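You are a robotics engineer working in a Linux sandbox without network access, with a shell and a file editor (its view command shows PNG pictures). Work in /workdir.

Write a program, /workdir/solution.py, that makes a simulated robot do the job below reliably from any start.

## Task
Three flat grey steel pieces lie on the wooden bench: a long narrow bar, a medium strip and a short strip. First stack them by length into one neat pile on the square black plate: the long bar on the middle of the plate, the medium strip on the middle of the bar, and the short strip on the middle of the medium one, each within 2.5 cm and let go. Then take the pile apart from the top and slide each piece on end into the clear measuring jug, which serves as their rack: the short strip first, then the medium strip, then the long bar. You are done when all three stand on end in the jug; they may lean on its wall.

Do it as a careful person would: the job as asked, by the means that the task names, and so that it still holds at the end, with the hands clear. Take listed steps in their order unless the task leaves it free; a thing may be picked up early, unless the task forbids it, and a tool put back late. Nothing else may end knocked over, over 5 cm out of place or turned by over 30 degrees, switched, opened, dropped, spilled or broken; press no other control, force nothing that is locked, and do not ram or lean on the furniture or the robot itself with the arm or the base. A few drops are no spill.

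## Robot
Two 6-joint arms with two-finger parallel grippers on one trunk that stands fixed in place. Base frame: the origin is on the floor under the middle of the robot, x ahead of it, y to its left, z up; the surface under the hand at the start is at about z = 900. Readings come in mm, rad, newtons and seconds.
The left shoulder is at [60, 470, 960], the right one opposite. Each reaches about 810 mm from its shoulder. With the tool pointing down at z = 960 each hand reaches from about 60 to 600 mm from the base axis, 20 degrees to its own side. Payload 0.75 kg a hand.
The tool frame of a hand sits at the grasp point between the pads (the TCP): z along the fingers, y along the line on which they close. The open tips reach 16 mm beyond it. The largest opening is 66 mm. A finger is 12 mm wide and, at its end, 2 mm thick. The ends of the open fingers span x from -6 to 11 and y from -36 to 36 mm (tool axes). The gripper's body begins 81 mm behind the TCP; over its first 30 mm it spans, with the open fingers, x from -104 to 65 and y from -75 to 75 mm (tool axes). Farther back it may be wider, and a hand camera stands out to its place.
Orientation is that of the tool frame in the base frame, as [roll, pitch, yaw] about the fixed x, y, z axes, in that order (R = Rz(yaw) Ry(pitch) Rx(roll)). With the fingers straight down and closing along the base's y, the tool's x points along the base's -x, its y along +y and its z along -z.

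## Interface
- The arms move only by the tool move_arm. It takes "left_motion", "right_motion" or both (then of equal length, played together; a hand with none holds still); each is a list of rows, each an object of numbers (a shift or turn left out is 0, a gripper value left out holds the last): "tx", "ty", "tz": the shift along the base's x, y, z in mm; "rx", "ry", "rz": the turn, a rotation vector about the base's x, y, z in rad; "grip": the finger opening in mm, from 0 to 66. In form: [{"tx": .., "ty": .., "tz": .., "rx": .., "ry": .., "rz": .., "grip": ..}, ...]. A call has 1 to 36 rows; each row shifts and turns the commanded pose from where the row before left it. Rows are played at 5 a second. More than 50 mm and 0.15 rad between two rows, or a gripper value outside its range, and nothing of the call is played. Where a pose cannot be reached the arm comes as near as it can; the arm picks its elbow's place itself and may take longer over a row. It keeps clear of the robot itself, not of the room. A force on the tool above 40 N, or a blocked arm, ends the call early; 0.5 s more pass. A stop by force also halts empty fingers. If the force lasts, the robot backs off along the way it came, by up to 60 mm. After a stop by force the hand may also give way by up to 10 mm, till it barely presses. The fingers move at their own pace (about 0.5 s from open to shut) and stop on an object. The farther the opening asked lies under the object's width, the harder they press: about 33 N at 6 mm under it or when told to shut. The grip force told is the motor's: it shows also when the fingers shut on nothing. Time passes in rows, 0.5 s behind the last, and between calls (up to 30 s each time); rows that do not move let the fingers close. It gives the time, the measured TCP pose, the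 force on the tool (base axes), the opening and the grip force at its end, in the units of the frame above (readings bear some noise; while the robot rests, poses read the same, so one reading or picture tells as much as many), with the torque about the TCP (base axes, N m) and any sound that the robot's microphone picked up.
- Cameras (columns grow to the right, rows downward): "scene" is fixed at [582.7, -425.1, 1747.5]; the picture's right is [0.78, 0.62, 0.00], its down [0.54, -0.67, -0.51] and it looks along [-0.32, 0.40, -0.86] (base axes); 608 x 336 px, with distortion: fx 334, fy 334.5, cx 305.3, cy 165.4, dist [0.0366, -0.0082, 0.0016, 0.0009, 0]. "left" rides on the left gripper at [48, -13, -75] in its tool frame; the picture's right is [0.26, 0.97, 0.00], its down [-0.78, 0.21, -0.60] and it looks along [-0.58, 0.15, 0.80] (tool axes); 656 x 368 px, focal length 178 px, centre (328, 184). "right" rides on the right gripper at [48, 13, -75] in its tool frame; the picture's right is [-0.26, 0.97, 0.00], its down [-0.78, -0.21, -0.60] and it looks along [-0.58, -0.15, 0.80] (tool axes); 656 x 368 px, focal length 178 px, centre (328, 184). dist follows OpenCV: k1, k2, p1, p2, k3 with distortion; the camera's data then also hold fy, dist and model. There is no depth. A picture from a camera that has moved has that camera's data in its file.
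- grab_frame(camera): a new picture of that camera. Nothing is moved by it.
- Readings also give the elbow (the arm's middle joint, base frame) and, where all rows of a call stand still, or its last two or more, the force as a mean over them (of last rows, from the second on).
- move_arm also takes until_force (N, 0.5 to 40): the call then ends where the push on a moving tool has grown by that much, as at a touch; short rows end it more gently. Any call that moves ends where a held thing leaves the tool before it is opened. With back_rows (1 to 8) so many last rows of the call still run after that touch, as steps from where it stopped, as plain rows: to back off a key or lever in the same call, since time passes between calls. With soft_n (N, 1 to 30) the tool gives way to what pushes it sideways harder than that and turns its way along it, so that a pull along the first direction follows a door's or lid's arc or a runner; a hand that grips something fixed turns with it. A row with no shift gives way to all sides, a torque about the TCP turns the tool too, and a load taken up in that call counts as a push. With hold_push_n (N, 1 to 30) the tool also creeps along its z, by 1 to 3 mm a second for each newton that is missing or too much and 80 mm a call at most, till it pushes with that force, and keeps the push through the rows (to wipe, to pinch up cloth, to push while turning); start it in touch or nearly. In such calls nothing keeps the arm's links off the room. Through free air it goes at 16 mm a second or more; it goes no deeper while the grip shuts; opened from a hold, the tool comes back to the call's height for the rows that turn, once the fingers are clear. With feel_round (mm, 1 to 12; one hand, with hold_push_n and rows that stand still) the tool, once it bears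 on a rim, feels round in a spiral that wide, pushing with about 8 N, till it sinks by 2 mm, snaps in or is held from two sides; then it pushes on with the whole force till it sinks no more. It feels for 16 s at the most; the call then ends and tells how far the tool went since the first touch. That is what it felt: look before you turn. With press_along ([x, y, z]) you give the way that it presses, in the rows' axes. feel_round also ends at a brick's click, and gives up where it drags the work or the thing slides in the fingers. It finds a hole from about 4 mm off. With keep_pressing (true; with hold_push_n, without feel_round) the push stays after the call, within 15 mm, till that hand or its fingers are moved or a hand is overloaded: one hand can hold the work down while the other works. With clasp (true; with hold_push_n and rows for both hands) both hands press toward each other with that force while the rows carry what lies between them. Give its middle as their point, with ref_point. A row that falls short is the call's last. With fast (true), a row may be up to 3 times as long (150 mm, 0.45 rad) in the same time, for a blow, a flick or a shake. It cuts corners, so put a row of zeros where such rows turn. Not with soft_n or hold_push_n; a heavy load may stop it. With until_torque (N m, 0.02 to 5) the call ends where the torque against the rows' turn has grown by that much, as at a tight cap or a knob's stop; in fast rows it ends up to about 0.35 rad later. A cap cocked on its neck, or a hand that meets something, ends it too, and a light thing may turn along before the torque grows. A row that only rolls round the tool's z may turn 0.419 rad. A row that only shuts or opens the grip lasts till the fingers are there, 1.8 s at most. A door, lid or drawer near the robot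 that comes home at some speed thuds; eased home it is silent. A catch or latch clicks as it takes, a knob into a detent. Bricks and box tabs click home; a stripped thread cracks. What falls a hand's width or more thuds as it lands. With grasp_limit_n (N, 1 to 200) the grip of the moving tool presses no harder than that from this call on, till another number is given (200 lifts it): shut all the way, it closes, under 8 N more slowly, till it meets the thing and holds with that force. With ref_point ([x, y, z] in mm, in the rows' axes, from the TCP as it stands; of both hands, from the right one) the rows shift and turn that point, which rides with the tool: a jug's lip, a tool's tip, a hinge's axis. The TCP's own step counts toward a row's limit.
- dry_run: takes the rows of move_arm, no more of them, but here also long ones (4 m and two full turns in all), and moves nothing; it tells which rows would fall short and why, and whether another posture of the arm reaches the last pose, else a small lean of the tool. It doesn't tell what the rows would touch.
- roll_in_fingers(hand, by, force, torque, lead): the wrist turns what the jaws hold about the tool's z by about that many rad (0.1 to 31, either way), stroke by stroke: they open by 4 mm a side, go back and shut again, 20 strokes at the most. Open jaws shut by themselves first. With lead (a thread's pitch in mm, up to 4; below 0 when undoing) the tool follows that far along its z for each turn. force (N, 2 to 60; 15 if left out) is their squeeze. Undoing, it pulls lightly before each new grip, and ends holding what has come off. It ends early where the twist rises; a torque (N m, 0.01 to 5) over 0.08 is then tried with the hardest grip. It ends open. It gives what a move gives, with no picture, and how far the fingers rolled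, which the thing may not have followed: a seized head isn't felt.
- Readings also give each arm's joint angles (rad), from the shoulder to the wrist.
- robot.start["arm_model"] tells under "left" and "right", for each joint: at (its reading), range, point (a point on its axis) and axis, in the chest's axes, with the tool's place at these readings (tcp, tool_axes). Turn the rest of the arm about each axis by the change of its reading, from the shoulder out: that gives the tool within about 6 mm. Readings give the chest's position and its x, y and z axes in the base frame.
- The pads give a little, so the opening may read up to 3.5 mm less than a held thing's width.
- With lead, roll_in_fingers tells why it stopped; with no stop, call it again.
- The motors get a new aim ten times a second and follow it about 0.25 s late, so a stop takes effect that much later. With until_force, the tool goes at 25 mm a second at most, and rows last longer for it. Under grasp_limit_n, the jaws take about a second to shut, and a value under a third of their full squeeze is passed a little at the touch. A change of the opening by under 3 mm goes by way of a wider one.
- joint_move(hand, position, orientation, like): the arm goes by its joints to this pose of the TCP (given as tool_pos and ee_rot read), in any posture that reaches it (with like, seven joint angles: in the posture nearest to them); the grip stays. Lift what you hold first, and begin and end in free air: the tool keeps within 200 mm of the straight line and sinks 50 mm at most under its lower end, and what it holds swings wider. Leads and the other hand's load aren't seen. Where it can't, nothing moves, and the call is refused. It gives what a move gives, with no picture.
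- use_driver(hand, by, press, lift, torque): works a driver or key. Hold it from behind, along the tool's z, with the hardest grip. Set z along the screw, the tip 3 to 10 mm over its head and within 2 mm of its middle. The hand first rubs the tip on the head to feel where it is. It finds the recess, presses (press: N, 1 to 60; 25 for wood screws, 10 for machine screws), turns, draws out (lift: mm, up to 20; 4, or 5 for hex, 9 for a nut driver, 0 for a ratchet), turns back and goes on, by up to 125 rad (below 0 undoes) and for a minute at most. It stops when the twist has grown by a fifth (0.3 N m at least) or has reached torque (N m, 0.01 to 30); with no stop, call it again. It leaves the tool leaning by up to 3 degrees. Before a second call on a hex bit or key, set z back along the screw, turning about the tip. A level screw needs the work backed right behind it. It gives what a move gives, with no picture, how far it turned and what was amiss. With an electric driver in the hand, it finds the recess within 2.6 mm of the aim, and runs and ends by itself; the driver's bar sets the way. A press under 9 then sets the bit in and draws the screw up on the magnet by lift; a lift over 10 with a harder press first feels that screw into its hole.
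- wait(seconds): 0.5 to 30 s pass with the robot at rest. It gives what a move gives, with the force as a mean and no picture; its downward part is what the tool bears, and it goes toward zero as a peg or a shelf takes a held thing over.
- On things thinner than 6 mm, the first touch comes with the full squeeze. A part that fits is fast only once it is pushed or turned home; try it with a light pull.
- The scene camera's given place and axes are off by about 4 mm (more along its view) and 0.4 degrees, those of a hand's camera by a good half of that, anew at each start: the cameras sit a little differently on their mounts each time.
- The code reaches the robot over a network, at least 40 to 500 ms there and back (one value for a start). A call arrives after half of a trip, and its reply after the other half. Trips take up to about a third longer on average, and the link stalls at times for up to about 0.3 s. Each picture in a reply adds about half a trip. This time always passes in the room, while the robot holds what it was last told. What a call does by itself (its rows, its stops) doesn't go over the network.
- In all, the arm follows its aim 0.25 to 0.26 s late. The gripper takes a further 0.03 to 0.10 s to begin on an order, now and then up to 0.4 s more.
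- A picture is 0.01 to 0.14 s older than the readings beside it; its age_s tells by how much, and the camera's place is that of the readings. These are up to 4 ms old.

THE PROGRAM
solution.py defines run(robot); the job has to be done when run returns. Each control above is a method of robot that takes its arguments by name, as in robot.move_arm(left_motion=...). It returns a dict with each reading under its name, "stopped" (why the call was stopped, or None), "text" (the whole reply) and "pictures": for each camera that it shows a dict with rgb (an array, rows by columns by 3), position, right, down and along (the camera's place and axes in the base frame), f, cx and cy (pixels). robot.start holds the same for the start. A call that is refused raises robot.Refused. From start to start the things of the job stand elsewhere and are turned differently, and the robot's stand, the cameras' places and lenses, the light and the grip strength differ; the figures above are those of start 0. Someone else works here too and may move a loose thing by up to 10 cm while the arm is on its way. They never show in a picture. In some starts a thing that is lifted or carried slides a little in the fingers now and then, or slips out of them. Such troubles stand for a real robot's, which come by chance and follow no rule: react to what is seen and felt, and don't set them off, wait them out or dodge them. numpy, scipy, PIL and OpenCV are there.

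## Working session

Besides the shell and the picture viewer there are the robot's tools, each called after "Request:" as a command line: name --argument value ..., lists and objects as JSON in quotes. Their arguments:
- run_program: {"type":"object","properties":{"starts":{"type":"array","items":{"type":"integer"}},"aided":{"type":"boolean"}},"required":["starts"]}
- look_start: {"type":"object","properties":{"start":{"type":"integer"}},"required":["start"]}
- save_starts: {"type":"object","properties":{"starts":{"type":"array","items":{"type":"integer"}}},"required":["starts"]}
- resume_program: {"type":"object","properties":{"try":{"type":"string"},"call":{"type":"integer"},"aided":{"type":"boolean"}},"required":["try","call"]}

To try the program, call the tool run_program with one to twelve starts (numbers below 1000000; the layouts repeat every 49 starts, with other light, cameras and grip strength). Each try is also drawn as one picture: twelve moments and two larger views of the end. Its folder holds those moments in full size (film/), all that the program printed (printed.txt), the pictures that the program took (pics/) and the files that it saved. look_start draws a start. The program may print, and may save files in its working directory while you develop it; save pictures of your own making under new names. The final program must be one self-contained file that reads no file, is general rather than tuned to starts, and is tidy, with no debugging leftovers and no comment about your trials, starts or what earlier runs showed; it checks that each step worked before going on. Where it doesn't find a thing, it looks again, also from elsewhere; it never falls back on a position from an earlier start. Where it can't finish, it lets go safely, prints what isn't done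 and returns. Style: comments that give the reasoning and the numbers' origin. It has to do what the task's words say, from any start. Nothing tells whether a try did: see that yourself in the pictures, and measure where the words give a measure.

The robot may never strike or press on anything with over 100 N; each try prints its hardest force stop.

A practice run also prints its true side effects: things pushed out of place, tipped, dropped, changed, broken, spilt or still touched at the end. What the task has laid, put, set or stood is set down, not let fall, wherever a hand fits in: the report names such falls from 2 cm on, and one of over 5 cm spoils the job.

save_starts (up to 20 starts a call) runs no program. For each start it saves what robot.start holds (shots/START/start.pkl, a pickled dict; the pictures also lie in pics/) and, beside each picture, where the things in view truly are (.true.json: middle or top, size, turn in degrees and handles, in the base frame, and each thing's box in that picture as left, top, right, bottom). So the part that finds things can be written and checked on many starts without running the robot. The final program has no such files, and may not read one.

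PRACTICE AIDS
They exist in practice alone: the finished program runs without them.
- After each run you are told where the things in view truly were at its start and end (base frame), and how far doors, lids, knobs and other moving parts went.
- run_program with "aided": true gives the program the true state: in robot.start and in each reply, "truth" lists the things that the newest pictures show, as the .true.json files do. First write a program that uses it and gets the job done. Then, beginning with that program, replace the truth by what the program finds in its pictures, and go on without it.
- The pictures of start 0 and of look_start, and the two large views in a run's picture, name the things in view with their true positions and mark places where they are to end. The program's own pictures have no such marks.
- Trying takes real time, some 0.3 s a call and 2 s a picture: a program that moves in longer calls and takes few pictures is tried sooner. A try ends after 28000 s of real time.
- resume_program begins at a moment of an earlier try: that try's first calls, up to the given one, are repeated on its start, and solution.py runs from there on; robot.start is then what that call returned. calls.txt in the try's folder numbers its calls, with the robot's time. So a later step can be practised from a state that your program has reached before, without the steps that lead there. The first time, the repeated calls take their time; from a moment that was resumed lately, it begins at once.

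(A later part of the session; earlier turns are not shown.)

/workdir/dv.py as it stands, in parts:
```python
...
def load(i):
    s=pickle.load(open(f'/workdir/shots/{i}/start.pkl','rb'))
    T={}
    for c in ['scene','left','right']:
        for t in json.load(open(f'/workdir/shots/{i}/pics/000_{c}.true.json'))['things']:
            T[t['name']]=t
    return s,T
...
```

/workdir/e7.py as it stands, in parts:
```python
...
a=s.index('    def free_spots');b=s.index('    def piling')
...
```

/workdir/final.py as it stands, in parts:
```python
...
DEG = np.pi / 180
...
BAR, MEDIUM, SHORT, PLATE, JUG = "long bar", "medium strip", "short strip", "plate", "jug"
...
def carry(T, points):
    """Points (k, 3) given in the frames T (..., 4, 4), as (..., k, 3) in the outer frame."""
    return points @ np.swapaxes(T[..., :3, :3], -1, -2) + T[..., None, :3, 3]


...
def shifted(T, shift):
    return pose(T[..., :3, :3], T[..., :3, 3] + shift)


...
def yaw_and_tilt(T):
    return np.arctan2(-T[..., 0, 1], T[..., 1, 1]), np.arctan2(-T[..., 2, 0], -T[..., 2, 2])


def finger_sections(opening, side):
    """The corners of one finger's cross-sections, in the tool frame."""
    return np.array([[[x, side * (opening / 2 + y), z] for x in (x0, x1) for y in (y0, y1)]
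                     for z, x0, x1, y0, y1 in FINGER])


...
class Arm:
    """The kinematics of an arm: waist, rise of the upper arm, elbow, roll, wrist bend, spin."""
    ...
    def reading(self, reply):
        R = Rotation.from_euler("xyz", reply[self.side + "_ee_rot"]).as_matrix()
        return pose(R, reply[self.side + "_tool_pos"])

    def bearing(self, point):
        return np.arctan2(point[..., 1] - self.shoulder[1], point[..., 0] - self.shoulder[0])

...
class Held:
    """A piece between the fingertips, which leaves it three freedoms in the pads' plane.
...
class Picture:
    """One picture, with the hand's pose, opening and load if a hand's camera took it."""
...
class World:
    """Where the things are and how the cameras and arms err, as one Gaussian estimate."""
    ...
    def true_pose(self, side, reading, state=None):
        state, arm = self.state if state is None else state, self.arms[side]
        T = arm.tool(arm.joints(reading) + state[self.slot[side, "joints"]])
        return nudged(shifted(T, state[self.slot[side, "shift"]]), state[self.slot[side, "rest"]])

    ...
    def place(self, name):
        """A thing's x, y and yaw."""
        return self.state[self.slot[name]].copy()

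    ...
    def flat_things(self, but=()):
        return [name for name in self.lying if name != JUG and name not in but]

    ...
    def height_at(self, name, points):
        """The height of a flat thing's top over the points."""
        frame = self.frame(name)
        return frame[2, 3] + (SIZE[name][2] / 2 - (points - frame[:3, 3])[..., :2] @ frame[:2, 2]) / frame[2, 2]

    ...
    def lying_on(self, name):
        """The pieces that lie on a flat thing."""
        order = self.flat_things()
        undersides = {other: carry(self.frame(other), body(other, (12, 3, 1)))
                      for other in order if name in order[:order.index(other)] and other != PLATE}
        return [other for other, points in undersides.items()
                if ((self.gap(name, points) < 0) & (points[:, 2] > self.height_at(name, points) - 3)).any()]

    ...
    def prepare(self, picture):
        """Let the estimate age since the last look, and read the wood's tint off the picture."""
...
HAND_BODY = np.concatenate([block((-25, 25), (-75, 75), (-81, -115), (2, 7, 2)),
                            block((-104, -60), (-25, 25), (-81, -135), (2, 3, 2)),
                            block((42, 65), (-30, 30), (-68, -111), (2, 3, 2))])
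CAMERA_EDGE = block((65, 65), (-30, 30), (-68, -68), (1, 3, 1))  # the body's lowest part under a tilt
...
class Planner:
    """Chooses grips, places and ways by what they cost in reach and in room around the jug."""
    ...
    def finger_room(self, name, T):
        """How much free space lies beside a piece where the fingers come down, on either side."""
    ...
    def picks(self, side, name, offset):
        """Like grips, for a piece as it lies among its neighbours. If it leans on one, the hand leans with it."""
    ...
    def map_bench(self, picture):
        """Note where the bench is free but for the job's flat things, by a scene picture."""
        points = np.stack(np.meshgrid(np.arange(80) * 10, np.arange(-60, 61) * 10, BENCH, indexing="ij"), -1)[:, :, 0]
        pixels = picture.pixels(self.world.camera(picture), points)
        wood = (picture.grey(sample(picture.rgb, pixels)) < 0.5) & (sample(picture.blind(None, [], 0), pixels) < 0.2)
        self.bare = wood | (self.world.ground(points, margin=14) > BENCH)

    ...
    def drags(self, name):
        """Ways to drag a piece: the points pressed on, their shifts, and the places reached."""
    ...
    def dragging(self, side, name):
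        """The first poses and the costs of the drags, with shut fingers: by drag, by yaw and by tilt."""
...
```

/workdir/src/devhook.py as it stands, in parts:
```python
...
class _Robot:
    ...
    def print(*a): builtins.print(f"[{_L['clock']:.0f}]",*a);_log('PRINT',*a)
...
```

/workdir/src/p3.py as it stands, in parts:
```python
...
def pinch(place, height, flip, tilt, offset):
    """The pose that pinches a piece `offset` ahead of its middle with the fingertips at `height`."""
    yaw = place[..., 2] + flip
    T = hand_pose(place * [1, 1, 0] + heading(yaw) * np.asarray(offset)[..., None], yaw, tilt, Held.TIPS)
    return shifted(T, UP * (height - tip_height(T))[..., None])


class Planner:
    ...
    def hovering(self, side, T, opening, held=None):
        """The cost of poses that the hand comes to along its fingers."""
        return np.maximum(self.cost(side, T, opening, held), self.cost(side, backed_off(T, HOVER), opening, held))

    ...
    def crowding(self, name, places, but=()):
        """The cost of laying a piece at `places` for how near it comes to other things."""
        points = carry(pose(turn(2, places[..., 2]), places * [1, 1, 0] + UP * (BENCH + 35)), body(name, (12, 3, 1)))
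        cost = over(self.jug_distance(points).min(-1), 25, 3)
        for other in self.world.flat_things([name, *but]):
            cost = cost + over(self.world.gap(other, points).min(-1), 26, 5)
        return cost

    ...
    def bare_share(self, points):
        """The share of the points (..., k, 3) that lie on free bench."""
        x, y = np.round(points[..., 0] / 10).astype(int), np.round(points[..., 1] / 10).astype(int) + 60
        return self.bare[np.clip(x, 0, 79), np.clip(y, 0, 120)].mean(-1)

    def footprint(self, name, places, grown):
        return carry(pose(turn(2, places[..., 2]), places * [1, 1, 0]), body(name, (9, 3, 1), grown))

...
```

View /workdir/dev/a.png

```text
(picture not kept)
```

```bash
cd /workdir; export OMP_NUM_THREADS=1; cat > t70.py <<'E'
import sys,pickle
exec(open('final.py').read())
np.set_printoptions(precision=1,suppress=True,linewidth=200)
def held_of(t): return None if t is None else Held(*t)
def world_of(L,snap):
    w=World({h:Arm(h,L['start']) for h in('left','right')});w.__dict__.update(pickle.loads(pickle.dumps(snap)));w.loads={k:held_of(v) for k,v in w.loads.items()};return w
def planner_of(L,i):
    w0=world_of(L,L['looks'][0]['after']);P=Planner(w0,L['start']['pictures']);e=L['looks'][0];pic=Picture('scene',e['data']);w0.prepare(pic);P.map_bench(pic)
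    P.world=world_of(L,L['looks'][i]['after']);return P
if __name__=='__main__':
    L=pickle.load(open('keep/049_start445/log.pkl','rb'))
    P=planner_of(L,32);w=P.world
    for k in range(268,277):
        rep=L['calls'][k][2];T=w.true_pose('left',w.arms['left'].reading(rep))
        print(k,'tips z',[round(carry(T,finger_sections(66,s)[0])[:,2].min(),1) for s in(1,-1)],'camera edge',carry(T,CAMERA_EDGE)[:,2].min().round(1),'body',carry(T,HAND_BODY)[:,2].min().round(1),np.array(yaw_and_tilt(T))/DEG,rep['left_contact_force'],[ (t['centre'],t['tilt']) for t in rep['truth'] if 'short' in t['name']])
    P=planner_of(L,39);w=P.world
    for side in w.arms:
        for off in (0.,-40.):
            T,c=P.picks(side,SHORT,off);print(side,off,c.min(-1),c.argmin(-1),P.finger_room(SHORT,T)[:,6].tolist())
    pts,sh,ends=P.drags(SHORT)
    for side in w.arms: print(side,P.dragging(side,SHORT)[1].min((-2,-1)).reshape(-1,3).T)
    print(sh[::3,:2].T)
E
python t70.py
```

```text
268 tips z [np.float64(920.9), np.float64(946.2)] camera edge 940.4 body 940.4 [38.1 45.1] [-0.4, -1.8, 5.4] [([384.0, 218.0, 913.0], 23)]
269 tips z [np.float64(918.0), np.float64(942.2)] camera edge 937.9 body 937.9 [37.7 44.9] [-0.1, 3.5, 3.0] [([384.0, 218.0, 913.0], 23)]
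270 tips z [np.float64(908.7), np.float64(933.6)] camera edge 928.0 body 928.0 [37.8 45.2] [-0.7, -1.5, 5.1] [([384.0, 218.0, 913.0], 23)]
271 tips z [np.float64(902.5), np.float64(927.1)] camera edge 921.8 body 921.8 [37.7 45.2] [-3.5, -1.8, 8.3] [([384.0, 218.0, 913.0], 23)]
272 tips z [np.float64(902.3), np.float64(927.0)] camera edge 921.4 body 921.4 [37.4 45.3] [-8.5, -0.8, 14.3] [([384.0, 218.0, 913.0], 23)]
273 tips z [np.float64(902.0), np.float64(926.5)] camera edge 921.4 body 921.4 [37.4 45.1] [-16.0, 5.7, 16.2] [([384.0, 218.0, 913.0], 23)]
274 tips z [np.float64(902.0), np.float64(926.3)] camera edge 921.5 body 921.5 [37.3 45. ] [-22.1, 7.7, 21.7] [([384.0, 218.0, 913.0], 23)]
275 tips z [np.float64(902.3), np.float64(927.0)] camera edge 922.3 body 922.3 [38.  44.7] [-13.6, 8.1, 11.1] [([384.0, 218.0, 913.0], 23)]
276 tips z [np.float64(920.8), np.float64(945.7)] camera edge 941.5 body 941.5 [39.6 44.3] [1.6, 1.2, -9.7] [([384.0, 218.0, 913.0], 23)]Traceback (most recent call last):
  File "/workdir/t70.py", line 19, in <module>
    T,c=P.picks(side,SHORT,off);print(side,off,c.min(-1),c.argmin(-1),P.finger_room(SHORT,T)[:,6].tolist())
        ~~~~~~~^^^^^^^^^^^^^^^^
  File "<string>", line 1225, in picks
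  File "<string>", line 495, in frame
KeyError: 'short strip'
```

```bash
cd /workdir; export OMP_NUM_THREADS=1; sed -i 's/planner_of(L,39)/planner_of(L,40)/' t70.py; python t70.py | tail -14
```

```text
275 tips z [np.float64(902.3), np.float64(927.0)] camera edge 922.3 body 922.3 [38.  44.7] [-13.6, 8.1, 11.1] [([384.0, 218.0, 913.0], 23)]
276 tips z [np.float64(920.8), np.float64(945.7)] camera edge 941.5 body 941.5 [39.6 44.3] [1.6, 1.2, -9.7] [([384.0, 218.0, 913.0], 23)]
left 0.0 [206.  381.5] [13  1] [[24, 19], [18, 24]]
left -40.0 [ 82.3 382.1] [13 13] [[24, 24], [24, 24]]
right 0.0 [3293.7 7422.5] [13  0] [[24, 19], [18, 24]]
right -40.0 [ 2458.9 14642.5] [13  1] [[24, 24], [24, 24]]
left [[inf inf inf inf inf inf inf inf inf inf inf inf]
 [inf inf inf inf inf inf inf inf inf inf inf inf]
 [inf inf inf inf inf inf inf inf inf inf inf inf]]
right [[inf inf inf inf inf inf inf inf inf inf inf inf]
 [inf inf inf inf inf inf inf inf inf inf inf inf]
 [inf inf inf inf inf inf inf inf inf inf inf inf]]
[[ 32.2   6.1 -23.7 -39.5 -32.2  -6.1  23.7  39.5  32.2 -32.2  32.2 -32.2]
 [ 23.7  39.5  32.2   6.1 -23.7 -39.5 -32.2  -6.1  23.7 -23.7  23.7 -23.7]]
```

```bash
cd /workdir; export OMP_NUM_THREADS=1; cat > t71.py <<'E'
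exec(open('t70.py').read().split("if __name__")[0])
L=pickle.load(open('keep/049_start445/log.pkl','rb'));P=planner_of(L,40);w=P.world;name=SHORT;place=w.place(name)
pts,sh,ends=P.drags(name)
under=[o for o in w.flat_things([name]) if name in w.lying_on(o)];print(under)
cr=P.crowding(name,place+np.linspace(0,1,6)[:,None,None]*sh,under)
print(cr[0,0]);print(cr.max(0).reshape(-1,3).T);print(cr[-1].reshape(-1,3).T);print(P.bare_share(P.footprint(name,ends,0.)).reshape(-1,3).T)
print(np.minimum(ends,pts+sh)[:,0].reshape(-1,3).T)
yaws=w.arms['left'].bearing(place)+np.arange(-3,4)[:,None]*30*DEG;tilts=np.arange(-20,21,10)*DEG
T=pinch(pts[:,None,None],w.height_at(name,pts)[:,None,None],yaws,tilts,0.)
print(np.maximum.reduce([P.hovering('left',shifted(T,p*sh[:,None,None]),0.) for p in(0,.5,1)]).min((-2,-1)).reshape(-1,3).T)
print(np.maximum.reduce([P.hovering('right',shifted(pinch(pts[:,None,None],w.height_at(name,pts)[:,None,None],w.arms['right'].bearing(place)+np.arange(-3,4)[:,None]*30*DEG,tilts,0.),p*sh[:,None,None]),0.) for p in(0,.5,1)]).min((-2,-1)).reshape(-1,3).T)
E
python t71.py
```

```text
['long bar']
158.24094202361292
[[ 182.3  207.8  392.7  204.9  189.9  734.9 1029.2  732.1  182.3  189.9  182.3  189.9]
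 [ 187.2  743.4 1054.6  344.1  177.4 1091.8 2152.4 1556.1  187.2  177.4  187.2  177.4]
 [ 187.2 1035.9 1178.8  344.3  170.3 1142.3 2580.1 2365.6  187.2  170.3  187.2  170.3]]
[[ 170.   207.8  392.7  204.9  189.9  734.9 1029.2  732.1  170.   189.9  170.   189.9]
 [ 135.9  743.4 1054.6  316.4    0.4  926.4 2152.4 1556.1  135.9    0.4  135.9    0.4]
 [   2.5  912.1 1118.2   40.8    0.   384.7 2580.1 2365.6    2.5    0.     2.5    0. ]]
[[1.  1.  0.9 1.  1.  1.  1.  1.  1.  1.  1.  1. ]
 [1.  0.7 0.6 1.  1.  1.  1.  1.  1.  1.  1.  1. ]
 [1.  0.6 0.4 1.  1.  1.  1.  1.  1.  1.  1.  1. ]]
[[413.6 387.4 357.7 341.9 349.2 375.3 405.1 420.9 384.6 320.1 413.6 349.2]
 [445.9 393.5 334.  302.3 316.9 369.3 428.7 460.5 416.9 287.9 445.9 316.9]
 [478.1 399.6 310.4 262.8 284.7 363.2 452.4 500.  449.1 255.7 478.1 284.7]]
[[ 60.1 277.4 247.7  49.6  11.9  11.9  15.1  11.9  16.1   0.   69.2  52.9]
 [ 61.2 424.2 312.9  49.6  11.9  32.3  43.9  43.9  66.5   0.   63.5  52.9]
 [ 63.9 424.2 413.8  43.9  11.9  43.9  67.   67.   73.2   0.   73.9  52.9]]
[[ 6636.1  6838.8  5653.8  4562.4  4562.4  4562.4  4562.4  5223.9  4741.5  3224.3  9050.1  6400.2]
 [ 9351.   9838.5  7050.5  4562.4  4562.4  4562.4  4562.4  6087.   6878.3  3224.3 12359.7  6400.2]
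 [12727.7 13572.   8793.3  4562.4  4562.4  4562.4  4562.4  7185.6  9658.6  3224.3 16346.9  6400.2]]
```

```bash
cd /workdir; export OMP_NUM_THREADS=1; cat > t72.py <<'E'
"""state at touch-down, before and after each release in the jug: lean/centre s"""
import sys,pickle,glob,numpy as np
N=['short butt strip','long butt strip','sawn flat bar'];LEN=dict(zip(N,[120,150,220]))
for r in sorted(sum([glob.glob(a) for a in sys.argv[1:] if a[0]!='-'],[])):
    L=pickle.load(open(r+'/log.pkl','rb'));T={};H=[]
    yaw=np.radians(float([l.split()[-1] for l in open(r+'/log.txt') if '] racking' in l][-1]));h=np.array([np.cos(yaw),np.sin(yaw)])
    print(r);ax0=None
    for k,(kind,kw,rep) in enumerate(L['calls']):
        for t in rep.get('truth') or []: T[t['name']]=t
        if not all(x in T for x in N+['water jug']): H.append(('',0));continue
        j=T['water jug'];a=np.radians(j['yaw']);ax=np.array(j['centre'][:2])-14.5*np.array([np.cos(a),np.sin(a)])
        s=[]
        for n in N:
            t=T[n];d=np.array(t['centre'][:2])-ax
            if np.hypot(*d)<70 and t['foot_top_z'][0]<935 and t['centre'][2]>935: s.append('%2d°%3d/%d'%(abs(t['tilt']-90),round(d@h),round(h[0]*d[1]-h[1]*d[0])))
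        if s and ax0 is None: ax0=ax
        H.append((' '.join(s)+(' j%d t%d'%((ax-ax0)@h,j['tilt']) if s else ''),len(s)))
    n=0
    for k,(kind,kw,rep) in enumerate(L['calls']):
        rows=kw.get('left_motion') or kw.get('right_motion') or [{}]
        if rows[0].get('grip') in(56.,50.) and H[k][1]>n:
            n=H[k][1];f=next(i for i in range(k,0,-1) if H[i-1][1]<n)
            print('  ',H[f][0],' |held| ',H[k-1][0],' |open| ',H[k][0],*([' |out| ',H[k+3][0]] if H[k+3][0][-22:-6]!=H[k][0][-22:-6] and '-o' in sys.argv else []))
E
python t72.py 'runs/049*' | grep -v "^runs/049_start445"
```

```text
runs/049_start448
    7° 19/0 j0 t0  |held|   8° 24/0 j0 t0  |open|  15° 32/1 j4 t0
   16° 30/1  8° 22/-4 j4 t0  |held|  13° 32/1 14° 20/-4 j5 t0  |open|  14° 32/0 17° 23/-6 j9 t0
   15° 32/0 18° 22/-5 11° 16/-4 j9 t0  |held|  15° 32/0 18° 22/-5 22° 12/2 j9 t0  |open|  15° 32/0 31°  8/1 31° 16/0 j9 t0
runs/049_start450
    7° 23/2 j0 t0  |held|   8° 24/2 j4 t0  |open|  14° 30/3 j8 t0
   15° 29/4  8° 22/-3 j8 t0  |held|  12° 31/1 14° 20/-4 j8 t0  |open|  13° 31/1 18° 22/-3 j8 t0
   13° 33/1 18° 22/-3 12° 18/-8 j8 t0  |held|  13° 32/2 18° 22/-3 23° 17/-6 j8 t0  |open|  13° 32/2 29° 10/-3 29° 17/-6 j8 t0
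runs/049_start452
    6° 22/-1 j0 t0  |held|   7° 26/-1 j0 t0  |open|  14° 32/-2 j0 t0
   16° 31/-1  8° 21/-5 j0 t0  |held|  14° 32/-2 14° 23/-4 j0 t0  |open|  19° 30/-5 28° 17/-7 j5 t0
   19° 29/-6 31° 11/-9 19° 12/-6 j6 t0  |held|  19° 30/-5 31° 12/-8 26°  9/-4 j5 t0  |open|  20° 29/-6 31° 11/-8 32° 18/-1 j5 t0
runs/049_start461
    6° 16/-4 j0 t0  |held|   6° 22/-2 j1 t0  |open|  14° 30/-3 j0 t0
   13° 31/-1 13° 30/-1 j-17 t0  |held|  13° 31/0 16° 25/-2 j-16 t0  |open|  14° 30/0 16° 24/-5 j-16 t0
   14° 30/0 16° 24/-6 12° 24/-5 j-16 t0  |held|  16° 30/1 20° 21/-4 21° 23/-4 j-13 t2  |open|  14° 30/1 30°  7/-1 30° 15/-2 j-15 t0
runs/049_start463
    6° 19/0 j0 t0  |held|   7° 24/-2 j1 t1  |open|  15° 31/-5 j3 t0
   16° 30/-4 10° 24/-5 j3 t0  |held|  15° 31/-4 17° 20/-6 j3 t0  |open|  17° 30/-6 21° 21/-7 j4 t0
   17° 30/-6 21° 21/-7 13° 20/-5 j4 t0  |held|  17° 30/-5 21° 22/-6 27° 10/-2 j3 t0  |open|  17° 30/-5 31°  8/-5 31° 16/2 j3 t0
runs/049_start466
    8° 22/-1 j0 t0  |held|   8° 24/0 j1 t1  |open|  13° 31/1 j5 t0
   14° 30/1  7° 23/-4 j5 t0  |held|  13° 31/2 14° 22/-1 j6 t0  |open|  13° 31/1 16° 24/-3 j5 t0
   14° 30/2 17° 22/-2 12° 22/-3 j5 t0  |held|  14° 30/2 19° 21/-2 22° 17/-4 j6 t0  |open|  14° 31/1 19° 20/-1 28° 12/-2 j6 t0
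runs/049_start469
    6° 21/-3 j0 t0  |held|   8° 25/0 j2 t0  |open|  13° 31/2 j6 t0
   14° 30/1  6° 21/-4 j6 t0  |held|  11° 33/1 13° 24/-1 j9 t0  |open|  12° 33/3 15° 25/1 j9 t1
   12° 33/3 15° 25/0 10° 21/-3 j8 t0  |held|  12° 33/3 16° 25/0 17° 23/-3 j8 t0  |open|  12° 33/3 16° 25/0 17° 23/-3 j8 t0
```

```bash
cd /workdir && ls && wc -l src/*.py && mkdir -p bak/c13c && cp src/*.py bak/c13c/ && cat mk.sh
```

```text
bak
cl.py
dev
ds.py
dv.py
e1.py
e10.py
e11.py
e12.py
e13.py
e14.py
e15.py
e16.py
e17.py
e18.py
e19.py
e2.py
e20.py
e21.py
e22.py
e23.py
e24.py
e3.py
e4.py
e5.py
e6.py
e7.py
e8.py
e9.py
ed.py
exp_common.py
feas.py
ff.py
final.py
fit0.py
fit1.py
fr.py
fr2.py
fr3.py
fr4.py
fr5.py
ft.py
heap.py
jl.py
jugnew.py
jv.py
keep
kin.py
lg.sh
lk.py
mk.sh
mks.sh
mock.py
mont.py
mp.py
o1.txt
o2.txt
pics
runs
shots
sl.py
solution.py
src
start0
t1.py
t10.py
t11.py
t12.py
t13.py
t14.py
t15.py
t16.py
t17.py
t18.py
t19.py
t2.py
t20.py
t21.py
t22.py
t23.py
t24.py
t25.py
t3.py
t30.py
t31.py
t32.py
t33.py
t34.py
t35.py
t36.py
t37.py
t38.py
t39.py
t4.py
t40.py
t41.py
t42.py
t43.py
t44.py
t45.py
t46.py
t5.py
t50.py
t51.py
t52.py
t53.py
t54.py
t55.py
t6.py
t60.py
t61.py
t62.py
t63.py
t64.py
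t65.py
t66.py
t67.py
t68.py
t69.py
t7.py
t70.py
t71.py
t72.py
t8.py
t9.py
tab.py
tk.py
tk2.py
    88 src/devhook.py
   252 src/p1.py
   799 src/p2.py
   514 src/p3.py
   765 src/p4.py
    55 src/scen.py
  2473 total
#!/bin/sh
cd /workdir; cat src/p1.py src/p2.py src/p3.py src/p4.py > final.py
if [ "$1" = final ]; then cp final.py solution.py; else cat final.py src/devhook.py > solution.py; fi
python -c "import solution" && wc -l solution.py
```

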